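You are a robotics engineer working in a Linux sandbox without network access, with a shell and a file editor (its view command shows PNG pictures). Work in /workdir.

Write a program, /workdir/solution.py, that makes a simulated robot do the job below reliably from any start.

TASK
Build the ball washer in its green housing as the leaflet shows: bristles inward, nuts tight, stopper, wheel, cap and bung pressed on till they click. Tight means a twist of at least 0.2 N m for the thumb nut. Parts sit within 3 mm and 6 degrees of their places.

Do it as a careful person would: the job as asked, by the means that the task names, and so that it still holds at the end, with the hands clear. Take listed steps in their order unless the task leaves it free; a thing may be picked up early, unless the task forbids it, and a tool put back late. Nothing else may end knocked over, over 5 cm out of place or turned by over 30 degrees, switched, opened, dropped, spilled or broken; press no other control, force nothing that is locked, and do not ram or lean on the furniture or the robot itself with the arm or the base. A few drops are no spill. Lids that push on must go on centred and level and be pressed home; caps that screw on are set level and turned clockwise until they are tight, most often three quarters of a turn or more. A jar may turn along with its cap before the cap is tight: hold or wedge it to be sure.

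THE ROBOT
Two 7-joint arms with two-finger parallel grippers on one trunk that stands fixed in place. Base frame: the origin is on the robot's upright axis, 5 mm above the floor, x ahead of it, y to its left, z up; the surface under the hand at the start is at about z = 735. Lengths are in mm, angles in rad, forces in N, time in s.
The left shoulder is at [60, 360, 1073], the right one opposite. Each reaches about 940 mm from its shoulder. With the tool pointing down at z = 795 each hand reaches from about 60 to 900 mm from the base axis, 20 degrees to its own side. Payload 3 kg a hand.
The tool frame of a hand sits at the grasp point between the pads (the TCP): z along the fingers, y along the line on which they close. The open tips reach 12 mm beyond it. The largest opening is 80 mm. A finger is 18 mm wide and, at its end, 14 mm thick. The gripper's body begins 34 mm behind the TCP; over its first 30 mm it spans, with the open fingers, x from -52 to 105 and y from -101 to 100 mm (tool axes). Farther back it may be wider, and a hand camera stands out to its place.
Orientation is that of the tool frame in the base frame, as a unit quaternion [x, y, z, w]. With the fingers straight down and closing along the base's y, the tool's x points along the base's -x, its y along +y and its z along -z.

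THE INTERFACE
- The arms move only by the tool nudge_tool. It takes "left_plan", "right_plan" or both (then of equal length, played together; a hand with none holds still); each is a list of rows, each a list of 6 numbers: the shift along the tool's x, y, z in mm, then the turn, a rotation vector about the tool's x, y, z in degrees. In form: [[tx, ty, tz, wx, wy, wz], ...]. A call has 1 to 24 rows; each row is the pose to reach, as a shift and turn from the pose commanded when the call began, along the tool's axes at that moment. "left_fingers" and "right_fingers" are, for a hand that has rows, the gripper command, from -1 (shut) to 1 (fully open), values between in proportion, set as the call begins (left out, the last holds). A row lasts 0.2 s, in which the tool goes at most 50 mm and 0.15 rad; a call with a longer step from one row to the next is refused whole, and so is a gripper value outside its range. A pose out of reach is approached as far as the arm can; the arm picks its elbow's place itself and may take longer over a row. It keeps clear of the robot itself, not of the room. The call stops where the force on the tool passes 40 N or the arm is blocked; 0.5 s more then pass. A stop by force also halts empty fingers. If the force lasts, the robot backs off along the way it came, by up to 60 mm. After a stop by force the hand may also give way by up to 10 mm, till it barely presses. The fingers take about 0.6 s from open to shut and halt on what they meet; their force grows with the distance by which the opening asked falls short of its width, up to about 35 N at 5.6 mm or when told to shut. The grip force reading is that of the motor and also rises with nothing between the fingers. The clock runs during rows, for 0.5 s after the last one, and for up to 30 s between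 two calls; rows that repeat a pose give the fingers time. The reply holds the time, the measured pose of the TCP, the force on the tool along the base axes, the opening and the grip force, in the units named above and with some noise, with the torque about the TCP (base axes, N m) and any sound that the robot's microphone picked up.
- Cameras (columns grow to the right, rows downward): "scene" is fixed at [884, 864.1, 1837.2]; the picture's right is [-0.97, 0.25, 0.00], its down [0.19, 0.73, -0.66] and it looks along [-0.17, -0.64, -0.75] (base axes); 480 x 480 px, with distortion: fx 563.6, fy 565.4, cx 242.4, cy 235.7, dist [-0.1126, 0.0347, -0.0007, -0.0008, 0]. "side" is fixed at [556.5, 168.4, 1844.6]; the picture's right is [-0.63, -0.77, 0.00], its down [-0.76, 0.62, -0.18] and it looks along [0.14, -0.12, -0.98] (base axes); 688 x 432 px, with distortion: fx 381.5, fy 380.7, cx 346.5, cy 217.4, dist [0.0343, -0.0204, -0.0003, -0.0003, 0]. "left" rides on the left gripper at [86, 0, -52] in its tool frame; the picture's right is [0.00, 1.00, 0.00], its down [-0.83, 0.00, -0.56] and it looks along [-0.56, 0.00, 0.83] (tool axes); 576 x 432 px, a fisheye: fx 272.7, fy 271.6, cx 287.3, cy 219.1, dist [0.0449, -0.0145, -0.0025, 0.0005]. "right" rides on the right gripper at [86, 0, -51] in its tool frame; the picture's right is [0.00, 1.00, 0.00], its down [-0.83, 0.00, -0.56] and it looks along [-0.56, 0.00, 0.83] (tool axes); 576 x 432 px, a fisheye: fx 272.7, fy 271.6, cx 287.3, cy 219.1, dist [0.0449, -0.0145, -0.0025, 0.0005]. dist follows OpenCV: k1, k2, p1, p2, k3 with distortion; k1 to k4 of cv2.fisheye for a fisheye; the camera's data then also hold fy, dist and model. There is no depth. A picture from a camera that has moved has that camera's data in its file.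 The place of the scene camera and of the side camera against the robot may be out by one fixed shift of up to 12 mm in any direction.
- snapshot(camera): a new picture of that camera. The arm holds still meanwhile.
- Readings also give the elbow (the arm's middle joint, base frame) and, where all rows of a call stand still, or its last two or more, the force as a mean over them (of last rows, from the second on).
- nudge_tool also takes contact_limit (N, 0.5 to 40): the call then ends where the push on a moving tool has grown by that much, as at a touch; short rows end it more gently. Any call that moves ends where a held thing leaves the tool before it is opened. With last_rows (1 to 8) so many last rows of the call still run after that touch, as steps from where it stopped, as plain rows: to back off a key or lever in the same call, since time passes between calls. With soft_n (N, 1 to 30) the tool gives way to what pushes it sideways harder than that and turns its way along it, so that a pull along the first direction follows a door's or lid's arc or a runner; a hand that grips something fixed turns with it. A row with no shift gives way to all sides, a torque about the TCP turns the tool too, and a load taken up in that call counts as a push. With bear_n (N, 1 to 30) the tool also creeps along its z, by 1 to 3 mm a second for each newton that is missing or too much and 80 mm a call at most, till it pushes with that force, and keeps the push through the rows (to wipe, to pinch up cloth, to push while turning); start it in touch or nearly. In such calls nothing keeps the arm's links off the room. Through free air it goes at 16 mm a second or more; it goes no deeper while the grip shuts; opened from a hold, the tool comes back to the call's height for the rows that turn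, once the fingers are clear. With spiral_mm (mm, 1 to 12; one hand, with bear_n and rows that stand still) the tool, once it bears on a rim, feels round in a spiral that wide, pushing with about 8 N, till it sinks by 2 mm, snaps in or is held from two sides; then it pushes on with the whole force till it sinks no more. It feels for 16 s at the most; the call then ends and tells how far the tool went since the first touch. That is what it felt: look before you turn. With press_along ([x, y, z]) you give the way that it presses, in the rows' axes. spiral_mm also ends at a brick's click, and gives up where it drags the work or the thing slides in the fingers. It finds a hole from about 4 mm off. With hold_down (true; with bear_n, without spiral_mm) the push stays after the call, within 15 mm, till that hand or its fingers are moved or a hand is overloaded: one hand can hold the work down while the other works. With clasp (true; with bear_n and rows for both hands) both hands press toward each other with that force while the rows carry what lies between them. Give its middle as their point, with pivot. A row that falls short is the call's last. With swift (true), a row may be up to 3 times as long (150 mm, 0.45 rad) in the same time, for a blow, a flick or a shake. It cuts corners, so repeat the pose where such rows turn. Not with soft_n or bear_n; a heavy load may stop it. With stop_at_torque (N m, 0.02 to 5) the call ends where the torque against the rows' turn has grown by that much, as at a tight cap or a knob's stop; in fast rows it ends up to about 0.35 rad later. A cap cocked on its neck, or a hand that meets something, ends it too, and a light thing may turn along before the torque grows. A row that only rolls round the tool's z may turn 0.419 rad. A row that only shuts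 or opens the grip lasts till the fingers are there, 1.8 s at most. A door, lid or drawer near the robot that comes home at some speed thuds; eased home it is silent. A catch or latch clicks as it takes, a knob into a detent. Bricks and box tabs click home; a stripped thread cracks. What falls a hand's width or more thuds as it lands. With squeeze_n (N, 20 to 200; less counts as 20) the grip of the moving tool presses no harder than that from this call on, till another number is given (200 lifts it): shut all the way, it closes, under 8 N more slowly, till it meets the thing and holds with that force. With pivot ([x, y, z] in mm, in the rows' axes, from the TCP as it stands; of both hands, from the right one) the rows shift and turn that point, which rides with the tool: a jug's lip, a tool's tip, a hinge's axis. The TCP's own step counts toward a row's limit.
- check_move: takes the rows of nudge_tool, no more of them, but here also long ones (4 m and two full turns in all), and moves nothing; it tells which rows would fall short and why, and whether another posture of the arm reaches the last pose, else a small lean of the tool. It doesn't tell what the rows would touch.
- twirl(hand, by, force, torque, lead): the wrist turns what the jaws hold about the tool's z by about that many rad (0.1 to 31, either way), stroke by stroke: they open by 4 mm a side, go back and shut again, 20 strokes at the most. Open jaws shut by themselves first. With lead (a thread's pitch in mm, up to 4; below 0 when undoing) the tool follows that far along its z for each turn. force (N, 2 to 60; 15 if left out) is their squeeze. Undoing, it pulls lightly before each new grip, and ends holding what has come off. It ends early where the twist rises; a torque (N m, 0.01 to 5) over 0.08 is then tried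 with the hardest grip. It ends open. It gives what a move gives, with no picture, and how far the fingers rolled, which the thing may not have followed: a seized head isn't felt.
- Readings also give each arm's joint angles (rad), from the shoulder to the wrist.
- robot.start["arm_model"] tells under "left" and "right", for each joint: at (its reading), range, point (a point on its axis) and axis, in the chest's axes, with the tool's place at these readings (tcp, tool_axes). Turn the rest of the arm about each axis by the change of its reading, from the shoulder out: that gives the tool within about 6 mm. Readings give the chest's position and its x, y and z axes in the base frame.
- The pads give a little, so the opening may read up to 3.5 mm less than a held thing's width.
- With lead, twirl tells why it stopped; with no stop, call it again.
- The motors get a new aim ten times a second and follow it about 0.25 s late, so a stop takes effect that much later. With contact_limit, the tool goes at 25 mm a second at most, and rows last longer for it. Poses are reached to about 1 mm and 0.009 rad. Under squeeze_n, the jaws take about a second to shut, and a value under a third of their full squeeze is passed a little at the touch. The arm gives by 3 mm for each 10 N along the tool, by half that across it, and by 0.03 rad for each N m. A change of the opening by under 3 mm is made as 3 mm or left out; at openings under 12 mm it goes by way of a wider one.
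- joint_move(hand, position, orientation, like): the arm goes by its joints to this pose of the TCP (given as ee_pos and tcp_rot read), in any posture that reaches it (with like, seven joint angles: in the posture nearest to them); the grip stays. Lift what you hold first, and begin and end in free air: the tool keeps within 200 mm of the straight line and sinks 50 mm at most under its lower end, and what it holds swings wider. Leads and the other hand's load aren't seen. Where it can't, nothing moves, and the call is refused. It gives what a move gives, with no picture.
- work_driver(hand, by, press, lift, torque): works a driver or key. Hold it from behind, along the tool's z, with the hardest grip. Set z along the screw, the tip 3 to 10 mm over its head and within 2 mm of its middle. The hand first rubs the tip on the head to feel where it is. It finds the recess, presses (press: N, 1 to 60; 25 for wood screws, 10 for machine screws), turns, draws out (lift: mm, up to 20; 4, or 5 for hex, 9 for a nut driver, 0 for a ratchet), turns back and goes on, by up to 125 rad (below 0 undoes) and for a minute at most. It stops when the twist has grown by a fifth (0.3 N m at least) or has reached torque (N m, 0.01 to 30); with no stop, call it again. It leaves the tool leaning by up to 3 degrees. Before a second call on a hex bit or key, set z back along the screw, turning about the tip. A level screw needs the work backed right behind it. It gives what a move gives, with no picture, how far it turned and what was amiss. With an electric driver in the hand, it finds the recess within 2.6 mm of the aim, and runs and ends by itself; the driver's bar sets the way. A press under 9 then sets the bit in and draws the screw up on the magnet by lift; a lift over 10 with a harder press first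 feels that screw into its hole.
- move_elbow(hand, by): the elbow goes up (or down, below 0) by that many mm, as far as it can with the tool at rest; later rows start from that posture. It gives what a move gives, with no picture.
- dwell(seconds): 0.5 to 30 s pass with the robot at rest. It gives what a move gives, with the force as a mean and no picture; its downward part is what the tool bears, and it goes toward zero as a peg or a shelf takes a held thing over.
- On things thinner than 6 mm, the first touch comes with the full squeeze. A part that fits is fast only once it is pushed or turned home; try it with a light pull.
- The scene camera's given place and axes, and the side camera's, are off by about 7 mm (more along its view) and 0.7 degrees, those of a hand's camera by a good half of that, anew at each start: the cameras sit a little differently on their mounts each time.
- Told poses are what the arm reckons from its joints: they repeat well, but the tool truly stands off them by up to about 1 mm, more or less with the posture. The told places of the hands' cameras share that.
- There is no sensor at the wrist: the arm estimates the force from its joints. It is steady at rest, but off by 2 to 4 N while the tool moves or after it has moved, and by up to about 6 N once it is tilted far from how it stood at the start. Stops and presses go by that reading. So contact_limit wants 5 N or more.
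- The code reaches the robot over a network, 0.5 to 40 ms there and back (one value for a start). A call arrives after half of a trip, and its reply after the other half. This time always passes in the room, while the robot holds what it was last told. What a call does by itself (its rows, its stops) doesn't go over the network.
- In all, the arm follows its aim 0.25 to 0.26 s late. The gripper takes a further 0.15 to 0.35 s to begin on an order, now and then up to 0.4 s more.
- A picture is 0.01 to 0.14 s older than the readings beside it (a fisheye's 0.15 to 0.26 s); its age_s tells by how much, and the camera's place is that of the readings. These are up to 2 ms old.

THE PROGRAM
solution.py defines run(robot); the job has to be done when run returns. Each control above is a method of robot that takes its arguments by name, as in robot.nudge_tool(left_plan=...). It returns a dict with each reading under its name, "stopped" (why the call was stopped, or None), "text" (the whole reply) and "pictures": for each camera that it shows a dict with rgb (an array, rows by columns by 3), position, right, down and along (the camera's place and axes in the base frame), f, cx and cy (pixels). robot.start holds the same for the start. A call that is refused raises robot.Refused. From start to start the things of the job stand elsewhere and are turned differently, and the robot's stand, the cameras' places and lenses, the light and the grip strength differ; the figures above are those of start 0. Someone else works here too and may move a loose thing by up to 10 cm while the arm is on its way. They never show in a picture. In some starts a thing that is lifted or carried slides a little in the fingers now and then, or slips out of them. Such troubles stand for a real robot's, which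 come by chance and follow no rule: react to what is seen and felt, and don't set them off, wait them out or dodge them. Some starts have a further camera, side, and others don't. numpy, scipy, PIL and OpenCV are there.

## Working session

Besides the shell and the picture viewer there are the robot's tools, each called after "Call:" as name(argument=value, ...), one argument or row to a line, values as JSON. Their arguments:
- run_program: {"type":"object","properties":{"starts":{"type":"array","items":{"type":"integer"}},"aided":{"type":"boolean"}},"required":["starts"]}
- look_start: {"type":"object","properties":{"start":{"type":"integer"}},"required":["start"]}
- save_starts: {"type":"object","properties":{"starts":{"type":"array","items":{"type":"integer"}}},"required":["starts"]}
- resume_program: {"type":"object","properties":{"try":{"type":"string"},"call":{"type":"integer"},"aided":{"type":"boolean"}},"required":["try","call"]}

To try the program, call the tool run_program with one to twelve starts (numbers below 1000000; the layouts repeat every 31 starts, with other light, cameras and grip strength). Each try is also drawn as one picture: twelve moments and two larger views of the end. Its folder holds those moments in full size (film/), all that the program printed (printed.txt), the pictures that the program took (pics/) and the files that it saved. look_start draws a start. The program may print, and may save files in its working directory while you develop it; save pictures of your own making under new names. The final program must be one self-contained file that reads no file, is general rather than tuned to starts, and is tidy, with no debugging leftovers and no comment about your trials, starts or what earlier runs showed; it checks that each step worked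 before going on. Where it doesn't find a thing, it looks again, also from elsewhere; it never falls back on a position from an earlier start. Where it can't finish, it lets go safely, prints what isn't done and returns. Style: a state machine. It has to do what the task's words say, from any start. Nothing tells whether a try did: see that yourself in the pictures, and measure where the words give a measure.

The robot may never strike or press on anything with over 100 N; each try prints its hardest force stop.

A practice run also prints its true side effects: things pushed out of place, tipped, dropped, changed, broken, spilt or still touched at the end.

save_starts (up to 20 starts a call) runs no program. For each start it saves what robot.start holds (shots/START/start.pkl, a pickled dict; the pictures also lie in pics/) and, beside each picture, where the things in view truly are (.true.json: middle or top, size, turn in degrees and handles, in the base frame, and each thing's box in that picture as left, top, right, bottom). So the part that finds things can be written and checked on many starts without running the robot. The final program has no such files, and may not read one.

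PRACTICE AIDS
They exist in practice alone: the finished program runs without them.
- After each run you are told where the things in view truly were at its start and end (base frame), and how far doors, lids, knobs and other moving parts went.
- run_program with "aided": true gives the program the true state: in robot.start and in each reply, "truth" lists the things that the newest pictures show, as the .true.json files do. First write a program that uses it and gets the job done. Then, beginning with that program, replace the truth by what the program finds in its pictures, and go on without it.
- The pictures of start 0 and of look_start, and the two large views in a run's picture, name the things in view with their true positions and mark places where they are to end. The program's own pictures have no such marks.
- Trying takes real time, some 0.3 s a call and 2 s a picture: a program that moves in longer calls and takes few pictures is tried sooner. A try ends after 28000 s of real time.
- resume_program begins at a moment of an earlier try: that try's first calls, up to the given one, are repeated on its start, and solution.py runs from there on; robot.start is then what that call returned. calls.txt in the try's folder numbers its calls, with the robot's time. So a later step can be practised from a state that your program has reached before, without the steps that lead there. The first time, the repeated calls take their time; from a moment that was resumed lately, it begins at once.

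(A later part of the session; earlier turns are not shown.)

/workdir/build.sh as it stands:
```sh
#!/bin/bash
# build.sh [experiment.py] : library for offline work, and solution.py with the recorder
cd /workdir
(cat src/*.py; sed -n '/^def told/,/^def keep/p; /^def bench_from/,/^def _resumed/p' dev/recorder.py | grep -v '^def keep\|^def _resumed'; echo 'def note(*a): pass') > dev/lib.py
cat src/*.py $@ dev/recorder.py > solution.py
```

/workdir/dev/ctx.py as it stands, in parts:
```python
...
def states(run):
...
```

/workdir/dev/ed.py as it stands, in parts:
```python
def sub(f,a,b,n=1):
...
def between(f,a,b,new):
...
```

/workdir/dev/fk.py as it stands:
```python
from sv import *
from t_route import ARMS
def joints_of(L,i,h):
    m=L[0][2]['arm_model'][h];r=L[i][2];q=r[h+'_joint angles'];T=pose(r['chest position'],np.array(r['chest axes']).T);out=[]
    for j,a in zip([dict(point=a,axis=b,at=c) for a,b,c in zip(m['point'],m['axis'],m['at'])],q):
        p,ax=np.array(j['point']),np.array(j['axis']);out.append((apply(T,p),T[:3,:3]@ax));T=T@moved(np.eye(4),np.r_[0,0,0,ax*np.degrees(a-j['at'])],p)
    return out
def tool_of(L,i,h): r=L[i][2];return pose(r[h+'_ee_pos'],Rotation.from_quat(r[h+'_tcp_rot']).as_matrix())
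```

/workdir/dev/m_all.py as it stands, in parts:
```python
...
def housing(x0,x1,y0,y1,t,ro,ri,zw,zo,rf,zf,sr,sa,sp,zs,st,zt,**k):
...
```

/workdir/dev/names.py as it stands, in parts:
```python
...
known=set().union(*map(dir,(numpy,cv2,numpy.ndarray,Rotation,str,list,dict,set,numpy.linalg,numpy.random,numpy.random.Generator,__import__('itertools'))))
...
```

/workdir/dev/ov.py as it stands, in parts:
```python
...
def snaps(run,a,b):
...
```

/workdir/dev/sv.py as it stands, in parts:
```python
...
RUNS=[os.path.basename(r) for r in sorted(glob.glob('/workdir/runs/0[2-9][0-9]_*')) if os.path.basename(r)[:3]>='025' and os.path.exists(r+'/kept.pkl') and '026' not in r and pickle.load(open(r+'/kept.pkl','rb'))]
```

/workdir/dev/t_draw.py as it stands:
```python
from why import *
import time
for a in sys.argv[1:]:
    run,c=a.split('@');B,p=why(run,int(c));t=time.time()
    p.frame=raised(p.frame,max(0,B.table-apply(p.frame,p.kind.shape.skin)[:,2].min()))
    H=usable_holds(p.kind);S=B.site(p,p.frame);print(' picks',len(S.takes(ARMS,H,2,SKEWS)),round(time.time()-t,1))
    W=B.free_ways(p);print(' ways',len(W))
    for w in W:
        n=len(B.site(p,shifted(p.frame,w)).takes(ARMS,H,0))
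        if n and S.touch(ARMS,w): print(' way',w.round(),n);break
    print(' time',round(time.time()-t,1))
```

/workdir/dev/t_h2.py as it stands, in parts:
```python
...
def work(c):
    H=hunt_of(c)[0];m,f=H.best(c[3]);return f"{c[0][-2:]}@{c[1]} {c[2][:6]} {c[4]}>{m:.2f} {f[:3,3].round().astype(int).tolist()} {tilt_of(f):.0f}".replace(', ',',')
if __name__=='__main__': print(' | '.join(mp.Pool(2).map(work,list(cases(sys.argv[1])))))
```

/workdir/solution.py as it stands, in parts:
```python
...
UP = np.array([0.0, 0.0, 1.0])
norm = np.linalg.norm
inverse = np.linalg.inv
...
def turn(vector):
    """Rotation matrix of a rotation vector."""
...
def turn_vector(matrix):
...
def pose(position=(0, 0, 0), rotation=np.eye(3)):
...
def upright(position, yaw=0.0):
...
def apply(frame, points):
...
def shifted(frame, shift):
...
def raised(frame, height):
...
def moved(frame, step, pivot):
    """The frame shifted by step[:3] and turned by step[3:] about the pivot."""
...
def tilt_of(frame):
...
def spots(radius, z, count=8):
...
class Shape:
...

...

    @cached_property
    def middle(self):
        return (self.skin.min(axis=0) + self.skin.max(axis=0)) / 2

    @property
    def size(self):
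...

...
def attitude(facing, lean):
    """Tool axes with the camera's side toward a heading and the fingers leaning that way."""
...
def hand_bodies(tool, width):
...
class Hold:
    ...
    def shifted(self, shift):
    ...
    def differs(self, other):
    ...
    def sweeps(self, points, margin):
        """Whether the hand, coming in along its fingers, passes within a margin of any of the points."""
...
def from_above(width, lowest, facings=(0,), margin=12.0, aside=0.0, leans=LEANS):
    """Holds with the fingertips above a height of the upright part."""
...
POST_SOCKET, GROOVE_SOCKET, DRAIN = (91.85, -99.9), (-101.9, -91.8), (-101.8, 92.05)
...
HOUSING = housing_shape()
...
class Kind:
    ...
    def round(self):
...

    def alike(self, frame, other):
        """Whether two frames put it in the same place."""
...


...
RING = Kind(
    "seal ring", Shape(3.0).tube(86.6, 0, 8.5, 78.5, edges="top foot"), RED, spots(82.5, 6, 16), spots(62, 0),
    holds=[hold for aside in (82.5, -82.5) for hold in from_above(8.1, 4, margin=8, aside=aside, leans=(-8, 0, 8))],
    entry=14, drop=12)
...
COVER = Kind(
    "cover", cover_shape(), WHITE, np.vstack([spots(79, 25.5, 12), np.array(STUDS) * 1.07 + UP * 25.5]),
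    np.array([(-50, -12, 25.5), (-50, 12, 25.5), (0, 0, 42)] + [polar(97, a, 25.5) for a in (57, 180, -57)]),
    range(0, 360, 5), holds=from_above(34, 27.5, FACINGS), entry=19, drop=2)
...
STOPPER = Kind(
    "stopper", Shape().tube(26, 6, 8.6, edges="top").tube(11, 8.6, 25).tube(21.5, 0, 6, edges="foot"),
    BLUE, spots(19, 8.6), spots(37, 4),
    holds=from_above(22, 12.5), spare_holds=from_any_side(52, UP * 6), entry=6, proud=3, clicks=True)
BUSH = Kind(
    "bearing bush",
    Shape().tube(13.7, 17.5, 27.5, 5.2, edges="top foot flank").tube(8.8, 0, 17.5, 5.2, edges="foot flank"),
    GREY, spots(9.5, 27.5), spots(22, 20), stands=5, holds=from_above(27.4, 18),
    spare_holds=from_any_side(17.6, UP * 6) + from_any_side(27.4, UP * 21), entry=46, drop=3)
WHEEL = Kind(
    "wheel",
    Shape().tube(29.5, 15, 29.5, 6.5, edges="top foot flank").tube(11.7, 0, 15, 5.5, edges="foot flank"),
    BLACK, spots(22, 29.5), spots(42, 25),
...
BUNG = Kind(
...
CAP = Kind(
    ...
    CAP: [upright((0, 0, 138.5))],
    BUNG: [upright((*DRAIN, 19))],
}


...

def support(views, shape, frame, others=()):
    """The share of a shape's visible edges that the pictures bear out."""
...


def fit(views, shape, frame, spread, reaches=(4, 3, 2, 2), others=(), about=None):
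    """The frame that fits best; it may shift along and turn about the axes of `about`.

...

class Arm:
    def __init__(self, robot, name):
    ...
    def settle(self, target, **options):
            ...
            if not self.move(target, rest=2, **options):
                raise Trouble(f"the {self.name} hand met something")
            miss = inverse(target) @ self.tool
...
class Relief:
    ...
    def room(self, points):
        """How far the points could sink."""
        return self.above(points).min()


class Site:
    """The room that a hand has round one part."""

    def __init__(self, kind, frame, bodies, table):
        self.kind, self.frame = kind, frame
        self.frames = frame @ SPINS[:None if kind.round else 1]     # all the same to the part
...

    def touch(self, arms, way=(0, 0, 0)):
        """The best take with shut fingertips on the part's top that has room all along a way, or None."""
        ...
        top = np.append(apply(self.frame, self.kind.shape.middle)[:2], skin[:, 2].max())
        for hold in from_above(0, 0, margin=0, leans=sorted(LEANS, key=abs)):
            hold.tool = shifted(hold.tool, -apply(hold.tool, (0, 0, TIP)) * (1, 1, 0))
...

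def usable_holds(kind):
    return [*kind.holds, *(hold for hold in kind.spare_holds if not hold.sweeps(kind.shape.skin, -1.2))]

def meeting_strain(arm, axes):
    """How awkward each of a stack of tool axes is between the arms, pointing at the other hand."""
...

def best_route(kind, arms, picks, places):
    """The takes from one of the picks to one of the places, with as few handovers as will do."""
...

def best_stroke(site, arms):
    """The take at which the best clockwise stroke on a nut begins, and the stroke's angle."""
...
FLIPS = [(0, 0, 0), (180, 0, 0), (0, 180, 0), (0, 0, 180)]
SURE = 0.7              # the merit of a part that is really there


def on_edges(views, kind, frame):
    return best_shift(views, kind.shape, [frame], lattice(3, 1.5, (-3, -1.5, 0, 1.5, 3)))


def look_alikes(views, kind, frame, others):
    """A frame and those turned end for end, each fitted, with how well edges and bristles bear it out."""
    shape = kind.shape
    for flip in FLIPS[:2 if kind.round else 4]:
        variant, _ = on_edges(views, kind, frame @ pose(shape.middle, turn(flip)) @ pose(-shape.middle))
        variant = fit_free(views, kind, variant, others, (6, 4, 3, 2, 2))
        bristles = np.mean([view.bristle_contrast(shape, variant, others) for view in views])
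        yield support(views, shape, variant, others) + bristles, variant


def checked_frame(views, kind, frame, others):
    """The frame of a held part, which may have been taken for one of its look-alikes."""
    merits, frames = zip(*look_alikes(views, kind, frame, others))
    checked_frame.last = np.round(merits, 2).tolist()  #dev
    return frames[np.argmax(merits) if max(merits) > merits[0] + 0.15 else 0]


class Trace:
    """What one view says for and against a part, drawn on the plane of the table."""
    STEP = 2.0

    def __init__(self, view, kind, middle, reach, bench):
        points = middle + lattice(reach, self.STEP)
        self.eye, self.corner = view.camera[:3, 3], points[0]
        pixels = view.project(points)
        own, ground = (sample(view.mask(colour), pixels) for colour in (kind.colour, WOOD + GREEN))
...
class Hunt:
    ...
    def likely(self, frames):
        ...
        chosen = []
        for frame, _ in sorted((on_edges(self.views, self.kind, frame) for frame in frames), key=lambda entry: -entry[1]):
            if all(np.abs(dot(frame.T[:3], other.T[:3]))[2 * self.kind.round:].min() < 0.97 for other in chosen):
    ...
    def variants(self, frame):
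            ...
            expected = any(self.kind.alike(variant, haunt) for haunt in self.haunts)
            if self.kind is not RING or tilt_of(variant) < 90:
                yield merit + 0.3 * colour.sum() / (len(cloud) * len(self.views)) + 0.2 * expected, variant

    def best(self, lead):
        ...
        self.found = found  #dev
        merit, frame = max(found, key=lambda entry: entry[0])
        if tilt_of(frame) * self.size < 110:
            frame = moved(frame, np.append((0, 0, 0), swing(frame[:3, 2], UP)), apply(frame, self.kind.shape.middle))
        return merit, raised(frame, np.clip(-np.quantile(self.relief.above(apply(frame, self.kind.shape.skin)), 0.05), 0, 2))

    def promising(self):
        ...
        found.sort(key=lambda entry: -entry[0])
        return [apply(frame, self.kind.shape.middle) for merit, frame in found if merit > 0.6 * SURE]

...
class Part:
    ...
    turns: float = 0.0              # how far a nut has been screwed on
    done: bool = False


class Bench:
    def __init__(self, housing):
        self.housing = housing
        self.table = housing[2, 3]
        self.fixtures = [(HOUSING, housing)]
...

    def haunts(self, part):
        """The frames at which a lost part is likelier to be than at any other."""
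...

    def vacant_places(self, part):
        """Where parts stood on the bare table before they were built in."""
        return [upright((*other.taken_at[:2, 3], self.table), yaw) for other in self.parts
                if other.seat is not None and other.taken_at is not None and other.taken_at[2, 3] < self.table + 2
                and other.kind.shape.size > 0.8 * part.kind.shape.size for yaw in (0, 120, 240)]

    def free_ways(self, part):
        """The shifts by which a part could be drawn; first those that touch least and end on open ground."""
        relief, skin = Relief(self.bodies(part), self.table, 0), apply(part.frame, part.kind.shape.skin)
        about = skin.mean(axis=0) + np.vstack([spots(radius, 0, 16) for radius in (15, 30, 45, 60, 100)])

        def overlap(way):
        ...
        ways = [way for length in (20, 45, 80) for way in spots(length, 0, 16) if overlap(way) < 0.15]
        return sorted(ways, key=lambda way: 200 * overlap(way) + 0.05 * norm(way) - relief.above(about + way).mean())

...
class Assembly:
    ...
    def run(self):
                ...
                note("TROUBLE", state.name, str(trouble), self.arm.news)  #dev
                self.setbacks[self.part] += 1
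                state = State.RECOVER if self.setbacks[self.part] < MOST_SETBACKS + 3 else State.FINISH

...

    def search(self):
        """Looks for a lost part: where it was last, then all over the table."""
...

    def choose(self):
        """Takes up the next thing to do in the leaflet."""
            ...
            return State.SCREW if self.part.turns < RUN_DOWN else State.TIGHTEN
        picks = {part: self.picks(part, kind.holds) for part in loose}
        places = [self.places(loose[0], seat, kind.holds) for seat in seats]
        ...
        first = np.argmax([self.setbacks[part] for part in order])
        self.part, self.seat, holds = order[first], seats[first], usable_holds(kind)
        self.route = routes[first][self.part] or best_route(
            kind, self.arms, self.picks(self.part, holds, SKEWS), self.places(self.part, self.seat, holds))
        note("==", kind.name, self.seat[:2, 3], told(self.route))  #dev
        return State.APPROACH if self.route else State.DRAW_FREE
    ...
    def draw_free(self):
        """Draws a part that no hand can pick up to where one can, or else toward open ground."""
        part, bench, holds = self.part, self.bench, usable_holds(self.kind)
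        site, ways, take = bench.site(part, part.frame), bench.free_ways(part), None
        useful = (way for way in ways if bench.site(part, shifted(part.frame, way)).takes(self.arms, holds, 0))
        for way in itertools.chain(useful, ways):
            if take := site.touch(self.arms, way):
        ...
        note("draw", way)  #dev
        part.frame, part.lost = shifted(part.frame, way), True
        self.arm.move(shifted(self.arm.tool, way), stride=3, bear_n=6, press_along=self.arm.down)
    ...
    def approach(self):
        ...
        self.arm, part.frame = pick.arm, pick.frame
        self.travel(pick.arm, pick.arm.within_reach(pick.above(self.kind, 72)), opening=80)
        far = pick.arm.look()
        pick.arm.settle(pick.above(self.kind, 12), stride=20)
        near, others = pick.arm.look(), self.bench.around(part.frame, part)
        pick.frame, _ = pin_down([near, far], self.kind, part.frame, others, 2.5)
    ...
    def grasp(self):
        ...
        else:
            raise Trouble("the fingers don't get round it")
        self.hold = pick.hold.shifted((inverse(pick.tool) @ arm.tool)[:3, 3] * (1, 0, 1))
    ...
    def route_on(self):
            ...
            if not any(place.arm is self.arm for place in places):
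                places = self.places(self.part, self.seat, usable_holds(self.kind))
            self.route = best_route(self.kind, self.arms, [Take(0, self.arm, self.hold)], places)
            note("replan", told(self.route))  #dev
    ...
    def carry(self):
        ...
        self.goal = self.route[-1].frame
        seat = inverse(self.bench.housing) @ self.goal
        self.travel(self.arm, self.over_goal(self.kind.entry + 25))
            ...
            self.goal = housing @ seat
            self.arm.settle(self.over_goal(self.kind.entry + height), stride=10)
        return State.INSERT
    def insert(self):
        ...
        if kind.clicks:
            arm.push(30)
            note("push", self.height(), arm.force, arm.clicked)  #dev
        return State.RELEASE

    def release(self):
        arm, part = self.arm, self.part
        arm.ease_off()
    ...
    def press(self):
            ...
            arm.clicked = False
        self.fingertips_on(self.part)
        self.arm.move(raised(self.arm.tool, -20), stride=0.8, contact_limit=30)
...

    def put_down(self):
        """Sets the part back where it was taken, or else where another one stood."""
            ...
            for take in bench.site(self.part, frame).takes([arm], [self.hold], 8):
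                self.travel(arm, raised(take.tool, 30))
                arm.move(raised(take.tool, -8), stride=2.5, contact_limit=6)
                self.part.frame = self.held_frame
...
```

```bash
cd /workdir/dev && python - <<'E'
from ed import *
sub('70','self.fingertips_on(self.part)','self.fingertips_on(self.bench.site(self.part, self.part.frame).touch(self.arms))')
sub('20','entry=6, proud=3','entry=6, proud=2')
sub('20','''    BUNG: [upright((*DRAIN, 19))],
}''','''    BUNG: [upright((*DRAIN, 19))],
}
GUIDED_BY_COVER = (STOPPER, BUSH, WHEEL, CAP)''')
between('70','        seat = inverse(self.bench.housing) @ self.goal','            self.arm.settle(self.over_goal(self.kind.entry + height)','''        shape, base = HOUSING, self.bench.housing
        if self.kind in GUIDED_BY_COVER:
            shape, base = COVER.shape, self.bench.all_of(COVER)[0].frame
        others = [body for body in self.bench.around(self.goal, self.part) if body[0] not in (HOUSING, shape)]
        self.travel(self.arm, self.over_goal(self.kind.entry + 25))
        for height in (8, 3):
            view = self.see_held()
            seen = fit([view], shape, base, (1, 1, 0.3, 0.03, 0.03, 0.2),
                       others=[*others, (self.kind.shape, self.held_frame)])
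            note("goal", (seen @ inverse(base) @ self.route[-1].frame - self.goal)[:3, 3], support([view], shape, seen, [*others, (self.kind.shape, self.held_frame)]))  #dev
            self.goal = seen @ inverse(base) @ self.route[-1].frame
''')
sub('70','''            arm.push(30)
''','''            arm.push(30)
            if not arm.clicked:
                note("noclick", self.height(), arm.force)  #dev
                arm.ease_off()
                arm.push(30, spiral_mm=3)
''')
between('55','def look_alikes','class Trace','''def look_alikes(views, kind, frame, others):
    """A frame and those turned end for end, each fitted, with how well edges and bristles bear it out.

    One that explains fewer edges than another counts for less."""
    shape, found = kind.shape, []
    for flip in FLIPS[:2 if kind.round else 4]:
        variant, _ = on_edges(views, kind, [frame @ pose(shape.middle, turn(flip)) @ pose(-shape.middle)], others)
        variant = fit_free(views, kind, variant, others, (6, 4, 3, 2, 2))
        bristles = np.mean([view.bristle_contrast(shape, variant, others) for view in views])
        explained = np.log(1 + borne_out(views, shape, variant, others).sum())
        found.append((support(views, shape, variant, others) + bristles, explained, variant))
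    most = max(explained for _, explained, _ in found)
    return [(merit - 0.6 * (most - explained), variant) for merit, explained, variant in found]


def checked_frame(views, kind, frame, tool, others):
    """The frame of a held part, which may have swung between the pads or been taken for a look-alike."""
    swung = [moved(frame, np.append((0, 0, 0), angle * tool[:3, 1]), apply(tool, UP * 6)) for angle in range(-90, 91, 5)]
    merits, frames = zip(*look_alikes(views, kind, frame, others),
                         *look_alikes(views, kind, on_edges(views, kind, swung, others)[0], others))
    checked_frame.last = np.round(merits, 2).tolist()  #dev
    return frames[np.argmax(merits) if max(merits) > merits[0] + 0.15 else 0]


''')
sub('55','''def on_edges(views, kind, frame):
    return best_shift(views, kind.shape, [frame], lattice(3, 1.5, (-3, -1.5, 0, 1.5, 3)))''','''def on_edges(views, kind, frames, others=()):
    return best_shift(views, kind.shape, frames, lattice(3, 1.5, (-3, -1.5, 0, 1.5, 3)), others)''')
sub('55','on_edges(self.views, self.kind, frame) for','on_edges(self.views, self.kind, [frame]) for')
between('30','def support(','def fit(','''def borne_out(views, shape, frame, others):
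    """For each visible edge point of a shape, whether the picture shows an edge there."""
    return np.concatenate([Match(view, shape, frame, others, 2).agreeing() for view in views])


def support(views, shape, frame, others=()):
    agreeing = borne_out(views, shape, frame, others)
    return agreeing.sum() / (len(agreeing) + 10)


''')
sub('55','''            if self.kind is not RING or tilt_of(variant) < 90:
''','''            if (self.kind is not RING or tilt_of(variant) < 90) and not self.bench.has_one(self.kind, variant):
''')
sub('60','''    def haunts(self''','''    def has_one(self, kind, frame):
        """Whether a part of that kind is known to be there already."""
        return any(other is kind and norm(apply(frame - place, kind.shape.middle)) < 11 for other, place in self.known())

    def haunts(self''')
sub('55','''        return merit, raised(frame, np.clip(-np.quantile(self.relief.above(apply(frame, self.kind.shape.skin)), 0.05), 0, 2))
''','''        sunk = -np.quantile(self.relief.above(apply(frame, self.kind.shape.skin)), 0.05)
        return merit, raised(frame, 0.7 * sunk if 0 < sunk < 3.5 else 0)
''')
sub('55','max(found, key=lambda entry: entry[0])','max(found, key=lambda entry: entry[0], default=(0, frames[0]))')
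sub('55','SURE = 0.7               # the merit of a part that is really there','LIKELY, SURE = 0.5, 0.7         # merits of what may be a part')
sub('55','merit > 0.6 * SURE','merit > 0.8 * LIKELY')
between('70','    def search(self','    def choose','''    def sightings(self):
        """Merits and frames of what may be the part: where it was last, then all over the table."""
        part, bench, tried = self.part, self.bench, []
        places = [part.frame[:3, 3], bench.housing[:3, 3],
                  *(place for arm in self.arms for place in places_beside(bench.housing, arm.sense)[:3])]
        for place in sorted(places, key=lambda place: norm(place - places[0])):
            place = np.append(place[:2], bench.table)
            for lead in Hunt(self.look_round(place, 300), part, place, 220, bench).promising():
                if all(norm(lead - other) > 15 for other in tried):
                    tried.append(lead)
                    merit, frame = Hunt(self.look_round(lead, 215), part, lead, 30, bench).best(lead)
                    note("hunt", part.kind.name, lead, merit, frame[:3, 3], tilt_of(frame))  #dev
                    yield merit, frame

    def search(self):
        """Looks for a lost part till it is sure of it, or has looked everywhere."""
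        best = LIKELY
        for merit, frame in self.sightings():
            if merit > best:
                best, found = merit, frame
            if best > SURE:
                break
        if best == LIKELY:
            self.setbacks[self.part] += MOST_SETBACKS // 2
            raise Trouble("it is nowhere to be seen")
        self.part.frame, self.part.lost = found, False
        self.bench.note_if_seated(self.part)
        return State.CHOOSE

''')
# failed holds
sub('40','''class Arm:''','''class Blocked(Trouble):
    """A hand has met something."""


class Arm:''')
sub('40','raise Trouble(f"the {self.name} hand met','raise Blocked(f"the {self.name} hand met')
sub('70','''raise Trouble("the fingers don't get round it")''','''raise Blocked("the fingers don't get round it")''')
sub('70','''                self.setbacks[self.part] += 1
''','''                if isinstance(trouble, Blocked) and state in (State.APPROACH, State.GRASP, State.HAND_OVER):
                    self.part.shunned += (self.route[2 if state is State.HAND_OVER else 0].hold,)
                self.setbacks[self.part] += 1
''')
sub('60','''    done: bool = False
''','''    done: bool = False
    shunned: tuple = ()             # holds for which a hand turned out to have no room

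    def holds(self, spare=True):
        return [hold for hold in (self.kind.usable_holds if spare else self.kind.holds)
                if all(hold.differs(other) for other in self.shunned)]
''')
between('50','def usable_holds','def meeting_strain','')
sub('20','''    def alike(self''','''    @cached_property
    def usable_holds(self):
        return [*self.holds, *(hold for hold in self.spare_holds if not hold.sweeps(self.shape.skin, -1.2))]

    def alike(self''')
between('50','def best_route','def best_stroke','''def best_route(part, arms, picks, places):
    """The takes from one of the picks to one of the places, with as few handovers as will do."""
    routes, placers = [[pick] for pick in picks], [(place.arm, place.hold) for place in places]
    route = direct_route(routes, places)
    for earlier in range(MOST_HANDOVERS):
        if not route and places:
            if earlier:
                routes = passed_on(part.kind, routes, itertools.product(arms, part.holds()))
            route = direct_route(passed_on(part.kind, routes, placers), places)
    return route


''')
sub('70','self.picks(part, kind.holds) for','self.picks(part, part.holds(spare=False)) for')
between('70','        self.part, self.seat, holds = order','        note("=="','''        self.part, self.seat = part, seat = order[first], seats[first]
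        self.route = routes[first][part] or best_route(
            part, self.arms, self.picks(part, part.holds(), SKEWS), self.places(part, seat, part.holds()))
''')
sub('70','usable_holds(self.kind))\n            self.route = best_route(self.kind,','self.part.holds())\n            self.route = best_route(self.part,')
between('70','        part, bench, holds = self.part, self.bench, usable_holds','        for way in itertools.chain','''        part = self.part
        site, ways, take = self.bench.site(part, part.frame), self.bench.free_ways(part), None
        useful = (way for way in ways if self.bench.site(part, shifted(part.frame, way)).is_easy(self.arms))
''')
sub('70','part.frame, part.lost = shifted(part.frame, way), True','part.frame, part.lost, part.shunned = shifted(part.frame, way), True, ()')
between('50','    def touch(self','        for hold in from_above(0, 0','''    def is_easy(self, arms):
        return any(take.cost < 8 for take in self.takes(arms, self.kind.usable_holds, 0))

    def touch(self, arms, way=np.zeros(3)):
        """The best take with shut fingertips on the part, to lead it along a way; None if there is none."""
        shape = self.kind.shape
        top, skin = apply(self.frame, shape.middle), apply(self.frame, shape.skin)
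        top += 0.6 * (skin[skin @ way >= np.quantile(skin @ way, 0.9)].mean(axis=0) - top)
        top[2] = max(top[2], top[2] - Relief([(shape, self.frame)], self.table, 8).above(top))
''')
sub('50','self.kind, self.frame = kind, frame','self.kind, self.frame, self.table = kind, frame, table')
sub('70','''        self.travel(pick.arm, pick.arm.within_reach(pick.above(self.kind, 72)), opening=80)
        far = pick.arm.look()
        pick.arm.settle(pick.above(self.kind, 12), stride=20)
''','''        room = 12 + self.bench.site(part, part.frame).lack(pick.arm, pick.above(self.kind, 7), 80)[0]
        self.travel(pick.arm, pick.arm.within_reach(pick.above(self.kind, room + 60)), opening=80)
        far = pick.arm.look()
        pick.arm.settle(pick.above(self.kind, room), stride=20)
''')
between('60','    def vacant_places','    def free_ways','''    def vacant_places(self, part):
        """Points of the table between the things, the most open first."""
        relief = Relief(self.bodies(part), self.table, 5)
        feet = [(other.frame if other.taken_at is None else other.taken_at)[:2, 3] for other in self.parts]
        places = [np.append((one + other) / 2, self.table) for one, other in itertools.combinations_with_replacement(feet, 2)]
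        return sorted(places, key=lambda place: -relief.openness(place))

''')
sub('60','''        about = skin.mean(axis=0) + np.vstack([spots(radius, 0, 16) for radius in (15, 30, 45, 60, 100)])
''','')
sub('60','relief.above(about + way).mean())','relief.openness(skin.mean(axis=0) + way))')
sub('50','''        return self.above(points).min()
''','''        return self.above(points).min()

    def openness(self, point):
        return self.above(point + np.vstack([spots(radius, 0, 16) for radius in (5, 15, 30, 45, 60, 100)])).mean()
''')
between('70','    def put_down','                self.travel(arm, raised(take.tool, 30))\n                arm.move(raised(take.tool, -8)','''    def resting_frames(self):
        """Where the held part could be left: where it was taken, or else on open ground, upright if it can be."""
        yield self.part.taken_at
        slants = np.eye(3), attitude(0, 0) @ self.hold.tool[:3, :3].T
        for place, slant, yaw in itertools.product(self.bench.vacant_places(self.part)[:40], slants, (0, 120, 240)):
            frame = upright(place, yaw) @ pose(0, slant) @ pose(-self.kind.shape.middle)
            yield raised(frame, place[2] - apply(frame, self.kind.shape.skin)[:, 2].min())

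    def put_down(self):
        arm = self.arm
        for frame in self.resting_frames():
            for take in self.bench.site(self.part, frame).takes([arm], [self.hold], 8):
''')
E
cd ..; ./build.sh exp/last.py; python dev/names.py solution.py | head -1; cd dev; sed -i 's/usable_holds(p.kind)/p.kind.usable_holds/' why.py t_draw.py; sed -i 's/ {f\[:3,3\].round().astype(int).tolist()}//; s/c\[2\]\[:6\]/c[2][:3]/; s/list(cases(sys.argv\[1\]))/[c for c in cases(sys.argv[1]) if c[4]>0.48]/' t_h2.py; python t_h2.py '033_*'; python - <<'E'
from fk import *
for run in [r for r in RUNS if r[:3] in('031','033')]:
  L=None
  for s in states(run):
    if s['tag']=='meet':
        kind=[k for k in STEPS if k.name==s['kind']][0];f=s['tool']@s['held'];V=snaps(run,s['call']-9,s['call'])[-3:]
        hands=[b for v in V[1:] for b in hand_bodies(v.tool,v.width)]
        g=checked_frame(V,kind,f,s['tool'],hands);m=checked_frame.last;print(run[-2:],kind.name[:3],round(norm(turn_vector(inverse(f)@g))),m[0],max(m[1:]),end=' | ')
E
```

```text
undefined {'RESUME'}
31@143 flo 0.81>0.78 9 | 31@1153 sto 1.16>1.16 0 | 34@142 flo 0.83>0.82 0 | 34@430 sea 1.17>1.17 19 | 34@523 rot 1.0>1.00 91 | 34@635 cov 1.19>1.19 0 | 34@1323 sto 1.18>1.18 0 | 34@1368 sto 1.17>1.17 0 | 35@400 rot 1.01>1.00 91 | 35@522 cov 1.19>1.19 0 | 35@568 cov 1.38>1.38 0 | 35@614 cov 1.4>1.39 0 | 35@654 cov 1.38>1.38 0 | 36@138 flo 0.85>0.85 16 | 36@376 sof 0.95>0.95 90 | 36@507 sea 1.41>1.41 0 | 36@583 rot 1.01>0.99 92 | 36@770 thu 0.85>0.83 14 | 36@847 thu 0.75>0.75 177 | 36@1491 sto 1.19>1.19 0 | 36@1546 sto 1.17>1.16 0 | 37@318 sof 0.88>0.88 85 | 37@627 thu 0.91>0.88 0 | 37@754 thu 0.92>0.92 0 | 37@1287 sto 1.18>1.17 0 | 41@144 flo 1.04>1.04 0 | 41@445 sea 1.19>1.19 0 | 41@559 cov 1.16>1.15 0 | 41@678 thu 0.99>0.99 0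 | 41@1199 sto 1.12>1.13 0 | 41@1314 whe 0.88>0.87 0 | 41@1463 gro 0.75>0.76 86 | 41@1500 gro 0.8>0.78 87 | 41@1542 gro 0.68>0.68 87 | 41@1582 gro 0.7>0.67 84 | 41@1620 gro 0.68>0.68 87 | 41@1717 tow 0.66>0.66 92 | 41@1733 tow 0.69>0.55 91 | 41@1774 tow 0.83>0.83 84 | 41@1812 tow 0.81>0.81 84 | 43@137 flo 1.15>1.15 169 | 43@178 flo 1.29>1.30 172 | 43@217 flo 1.21>1.21 179 | 43@256 flo 1.29>1.31 180 | 43@296 flo 1.39>1.39 179 | 43@370 sti 0.95>0.81 4 | 43@624 rot 0.83>0.79 91 | 43@1321 sto 1.43>1.43 0 | 43@1371 sto 1.19>1.19 0 | 45@122 flo 0.83>0.83 2 | 45@173 flo 0.81>0.81 0 | 45@361 sof 0.94>0.94 22 | 45@475 sof 0.98>0.98 0 | 45@589 rot 0.87>0.88 92 | 45@677 rot 1.0>1.00 0 | 50@359 sea 1.16>1.16 18 | 50@494 thu 0.95>0.95 0 | 50@582 thu 0.94>0.94 0 | 52@319 sof 0.58>0.51 83 | 52@403 sof 0.6>0.50 89 | 52@498 sof 0.72>0.47 96 | 52@567 sof 0.5>0.52 83 | 52@581 sof 0.67>0.57 90 | 52@596 sof 0.65>0.86 89 | 52@654 sof 0.59>0.56 86 | 52@680 sof 0.51>0.47 90 | 52@711 sof 0.63>0.56 88 | 52@883 sof 0.53>0.58 90 | 52@896 sof 0.6>0.60 90 | 52@992 rot 0.95>0.95 89 | 52@1723 sto 1.18>1.18 0 | 52@1940 cap 0.58>0.44 156 | 52@2378 bun 0.98>0.98 0 | 54@178 sti 1.15>1.15 0 | 54@217 sti 1.09>1.09 0 | 54@467 sea 1.18>1.17 19 | 54@549 rot 0.82>0.82 82 | 54@670 cov 1.21>1.21 0 | 54@760 thu 0.99>0.99 0 | 54@846 thu 0.85>0.82 178 | 54@926 thu 0.73>0.69 179 | 54@1006 thu 0.85>0.76 177 | 54@1086 thu 0.98>0.80 0 | 54@1165 thu 1.01>0.84 0 | 54@1655 bea 0.76>0.76 0 | 54@1744 whe 0.93>0.94 44 | 54@1885 tow 0.71>0.71 87 | 54@1926 tow 0.61>0.63 84 | 54@1967 tow 0.53>0.54 85 | 54@2068 tow 0.64>0.61 83 | 54@2224 tow 0.49>0.50 78 | 54@2254 tow 0.62>0.43 79 | 54@2381 cap 1.1>1.08 0 | 54@2433 cap 1.3>1.25 0 | 54@2478 cap 1.28>1.24 0 | 54@2530 cap 1.27>1.23 0 | 54@2573 cap 1.31>1.29 0 | 54@2634 bun 0.97>0.96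 0 | 54@2681 bun 0.84>0.83 101 | 61@142 flo 0.81>0.81 14 | 61@311 sti 1.02>1.03 89 | 61@392 sti 1.02>1.05 90
39 sti 1 0.66 0.66 | 39 sti 2 0.63 0.63 | 42 sti 1 0.59 0.63 | 42 sti 1 0.54 0.64 | 42 sti 1 0.74 0.74 | 42 sti 2 0.62 0.63 | 44 sti 3 0.66 0.68 | 50 sti 1 0.46 0.51 | 50 sti 1 0.72 0.72 | 50 sti 2 0.46 0.46 | 50 sti 2 0.59 0.62 | 34 rot 4 0.74 0.74 | 35 rot 1 0.66 0.66 | 36 sof 1 0.8 0.8 | 36 rot 3 0.7 0.7 | 36 thu 2 0.56 0.56 | 37 sof 3 0.66 0.57 | 37 sof 0 0.6 0.6 | 41 tow 0 0.6 0.6 | 41 tow 1 0.74 0.72 | 43 rot 1 0.69 0.69 | 45 rot 2 0.82 0.82 | 52 rot 1 0.66 0.66 | 54 rot 2 0.7 0.7 | 54 bun 3 0.62 0.62 | 61 sti 163 -0.13 0.44 | 61 sti 174 0.06 0.32 | Traceback (most recent call last):
  File "<stdin>", line 80, in <module>
  File "/workdir/dev/ed.py", line 4, in sub
    s=open(f).read();assert s.count(a)>=1,('missing',a);assert n==0 or s.count(a)==n,('count',s.count(a),a);open(f,'w').write(s.replace(a,b))
                            ^^^^^^^^^^^^^
AssertionError: ('missing', 'SURE = 0.7               # the merit of a part that is really there')
```

```bash
cd /workdir && ls && wc -l src/*.py && cat build.sh && cat dev/ed.py && cat src/00_head.py src/10_geometry.py
```

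```text
build.sh
dev
exp
notes.sh
pics
resume.sh
runs
shots
solution.py
src
start0
v
    15 src/00_head.py
   210 src/10_geometry.py
   325 src/20_models.py
   344 src/30_vision.py
   202 src/40_arm.py
   201 src/50_plan.py
   167 src/55_fallen.py
   131 src/60_bench.py
   504 src/70_machine.py
  2099 total
#!/bin/bash
# build.sh [experiment.py] : library for offline work, and solution.py with the recorder
cd /workdir
(cat src/*.py; sed -n '/^def told/,/^def keep/p; /^def bench_from/,/^def _resumed/p' dev/recorder.py | grep -v '^def keep\|^def _resumed'; echo 'def note(*a): pass') > dev/lib.py
cat src/*.py $@ dev/recorder.py > solution.py
def sub(f,a,b,n=1):
    import glob
    f=glob.glob(f'/workdir/src/{f}*')[0] if not f.startswith(('dev/','exp/')) else '/workdir/'+f
    s=open(f).read();assert s.count(a)>=1,('missing',a);assert n==0 or s.count(a)==n,('count',s.count(a),a);open(f,'w').write(s.replace(a,b))
def between(f,a,b,new):
    import glob
    f=glob.glob(f'/workdir/src/{f}*')[0];s=open(f).read();i=s.index(a);j=s.index(b,i+1) if b else len(s);open(f,'w').write(s[:i]+new+s[j:])
"""Builds the ball washer of the leaflet with a two-armed robot.

Lengths are in mm and angles in degrees, unless a name says otherwise.  A pose is a 4 x 4 matrix.
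A part's frame has its origin in the middle of its foot and z up its axis.
"""
import itertools
from collections import Counter
from dataclasses import dataclass, replace
from enum import Enum, auto
from functools import cached_property

import cv2
import numpy as np
from scipy.spatial.transform import Rotation


# ----------------------------------------------------------------------------------------------
# Geometry
# ----------------------------------------------------------------------------------------------

UP = np.array([0.0, 0.0, 1.0])
norm = np.linalg.norm
inverse = np.linalg.inv


def dot(first, second):
    return (first * second).sum(axis=-1)


def unit(vectors):
    return vectors / (norm(vectors, axis=-1, keepdims=True) + 1e-12)


def turn(vector):
    """Rotation matrix of a rotation vector."""
    return cv2.Rodrigues(np.radians(np.asarray(vector, float)))[0]


def turn_vector(matrix):
    return Rotation.from_matrix(matrix[:3, :3]).as_rotvec(degrees=True)


def pose(position=(0, 0, 0), rotation=np.eye(3)):
    result = np.eye(4)
    result[:3, :3], result[:3, 3] = rotation, position
    return result


def upright(position, yaw=0.0):
    return pose(position, turn(UP * yaw))


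def apply(frame, points):
    return np.asarray(points, float) @ frame[:3, :3].T + frame[:3, 3]


def shifted(frame, shift):
    return pose(frame[:3, 3] + shift, frame[:3, :3])


def raised(frame, height):
    return shifted(frame, UP * height)


def moved(frame, step, pivot):
    """The frame shifted by step[:3] and turned by step[3:] about the pivot."""
    rotation = turn(step[3:6])
    return pose(pivot + step[:3] - rotation @ pivot, rotation) @ frame


def heading(vector):
    return np.degrees(np.arctan2(vector[1], vector[0]))


def polar(radius, angle, z=0.0):
    return np.array([radius * np.cos(np.radians(angle)), radius * np.sin(np.radians(angle)), z])


def wrap(angle):
    return (angle + 180.0) % 360.0 - 180.0


def swing(start, end):
    """Shortest rotation vector that takes one unit vector to another."""
    axis = np.cross(start, np.add(end, (1e-7, 2e-7, 3e-7)))
    return unit(axis) * np.degrees(np.arctan2(norm(axis), np.dot(start, end)))


def tilt_of(frame):
    return np.degrees(np.arccos(np.clip(frame[2, 2], -1, 1)))


def yaw_of(frame):
    return heading(frame[:3, 0])


def rectangle(x0, x1, y0, y1):
    return np.array([[x0, y0], [x1, y0], [x1, y1], [x0, y1]], float)


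def spots(radius, z, count=8):
    return np.array([polar(radius, angle, z) for angle in np.arange(count) * 360 / count])


def spaced(start, end, spacing):
    return np.linspace(start, end, int(norm(np.subtract(end, start)) / spacing) + 2)


class Shape:
    """A rigid body of upright tubes and prisms, with the edges that a camera sees of it."""

    def __init__(self, spacing=1.5):
        self.spacing = spacing
        self.tubes, self.prisms, self.plans = [], [], []
        self.edges = np.zeros((0, 7))       # point, tangent, and a radius where it is a flank
        self.skin = np.zeros((0, 3))        # points on its walls
        self.bristly = np.zeros(0, bool)    # which of them lie on bristles

    def _add(self, points, tangents, radius=0.0):
        points, tangents = np.broadcast_arrays(points, tangents)
        radii = np.broadcast_to(radius, len(points))
        self.edges = np.vstack([self.edges, np.column_stack([points, tangents, radii])])
        return self

    def _wall(self, girdle, z0, z1, bristles):
        points = [(x, y, z) for x, y in girdle for z in spaced(z0, z1, 3 * self.spacing)]
        self.skin = np.vstack([self.skin, points])
        self.bristly = np.append(self.bristly, [bristles] * len(points))

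    def _shares(self, length, least):
        count = max(least, int(length / self.spacing + 0.37))
        return (np.arange(count) + 0.5) / count

    def circle(self, radius, z, at=(0, 0), arc=(0, 360)):
        span = arc[1] - arc[0]
        angles = arc[0] + span * self._shares(radius * np.radians(span), int(span / 22))
        return self._add([polar(radius, a, z) + (at[0], at[1], 0) for a in angles],
                         [polar(1, a + 90) for a in angles])

    def line(self, start, end):
        way = np.subtract(end, start)
        return self._add(start + self._shares(norm(way), 2)[:, None] * way, way / norm(way))

    def flank(self, radius, z0, z1, at=(0, 0)):
        """The two outlines of a cylinder, which depend on where it is seen from."""
        heights = z0 + (z1 - z0) * self._shares(z1 - z0, 1)
        return self._add([(at[0], at[1], z) for z in heights], UP, radius)

    def tube(self, radius, z0, z1, bore=0.0, at=(0, 0), edges="top flank", bristles=False):
        self.tubes.append((at[0], at[1], radius, bore, z0, z1))
        self._wall(spots(radius, 0, 2 * int(radius / self.spacing) + 2)[:, :2] + at[:2], z0, z1, bristles)
        for end, z in (("top", z1), ("foot", z0)):
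            if end in edges:
                self.circle(radius, z, at)
                if bore:
                    self.circle(bore, z, at)
        if "flank" in edges:
            self.flank(radius, z0, z1, at)
        return self

    def prism(self, corners, z0, z1, edges="", bristles=False):
        """A convex prism; its corners run anticlockwise."""
        corners = np.asarray(corners, float)
        following = np.roll(corners, -1, axis=0)
        normals = (following - corners)[:, ::-1] * (1, -1)
        normals /= norm(normals, axis=1, keepdims=True)
        walls = np.column_stack([normals, 0 * normals[:, 0], (normals * corners).sum(axis=1)])
        self.prisms.append(np.vstack([walls, [0, 0, 1, z1], [0, 0, -1, -z0]]))
        self.plans.append((corners, z1))
        for a, b in zip(corners, following):
            self._wall(spaced(a, b, 3 * self.spacing)[1:], z0, z1, bristles)
            if "top" in edges:
                self.line((*a, z1), (*b, z1))
            if "foot" in edges:
                self.line((*a, z0), (*b, z0))
            if "flank" in edges:
                self.line((*a, z0), (*a, z1))
        return self

    @property
    def height(self):
        return self.skin[:, 2].max()

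    @cached_property
    def middle(self):
        return (self.skin.min(axis=0) + self.skin.max(axis=0)) / 2

    @property
    def size(self):
        return norm(self.skin - self.middle, axis=1).max()

    def outline(self, eye):
        """Points and tangents of all edges, for an eye given in the shape's frame."""
        points, tangents, radii = self.edges[:, :3].copy(), self.edges[:, 3:6], self.edges[:, 6]
        flanks = radii > 0
        toward = (eye - points[flanks]) * (1, 1, 0)
        distance = norm(toward, axis=1, keepdims=True) + 1e-9
        radius = radii[flanks, None]
        cosine = np.minimum(radius / distance, 1.0)
        middle = points[flanks] + toward / distance * radius * cosine
        aside = np.cross(UP, toward / distance) * radius * np.sqrt(1 - cosine ** 2)
        points[flanks] = middle + aside
        return np.vstack([points, middle - aside]), np.vstack([tangents, tangents[flanks]])

    def hides(self, points, eye, grow=-0.25):
        """Which of the points lie behind the shape, itself grown by a margin."""
        ways = eye - points
        ways[np.abs(ways) < 1e-9] = 1e-9
        hidden = np.zeros(len(points), bool)
        for x, y, radius, bore, z0, z1 in self.tubes:
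            ends = (np.array([[z0 - grow], [z1 + grow]]) - points[:, 2]) / ways[:, 2]
            first, last = np.clip(np.sort(ends, axis=0), 0, 1)
            start, way = points[:, :2] - (x, y), ways[:, :2]
            nearest = np.clip(-(start * way).sum(axis=1) / (way * way).sum(axis=1), first, last)
            near, enter, leave = (norm(start + way * share[:, None], axis=1)
                                  for share in (nearest, first, last))
            hidden |= ((last > first) & (near < radius + grow)
                       & (np.maximum(enter, leave) > (bore - grow if bore else -1)))
        for planes in self.prisms:
            speed = ways @ planes[:, :3].T + 1e-12
            cuts = (planes[:, 3] + grow - points @ planes[:, :3].T) / speed
            hidden |= (np.where(speed < 0, cuts, 0).max(axis=1)
                       < np.where(speed > 0, cuts, 1).min(axis=1))
        return hidden
```

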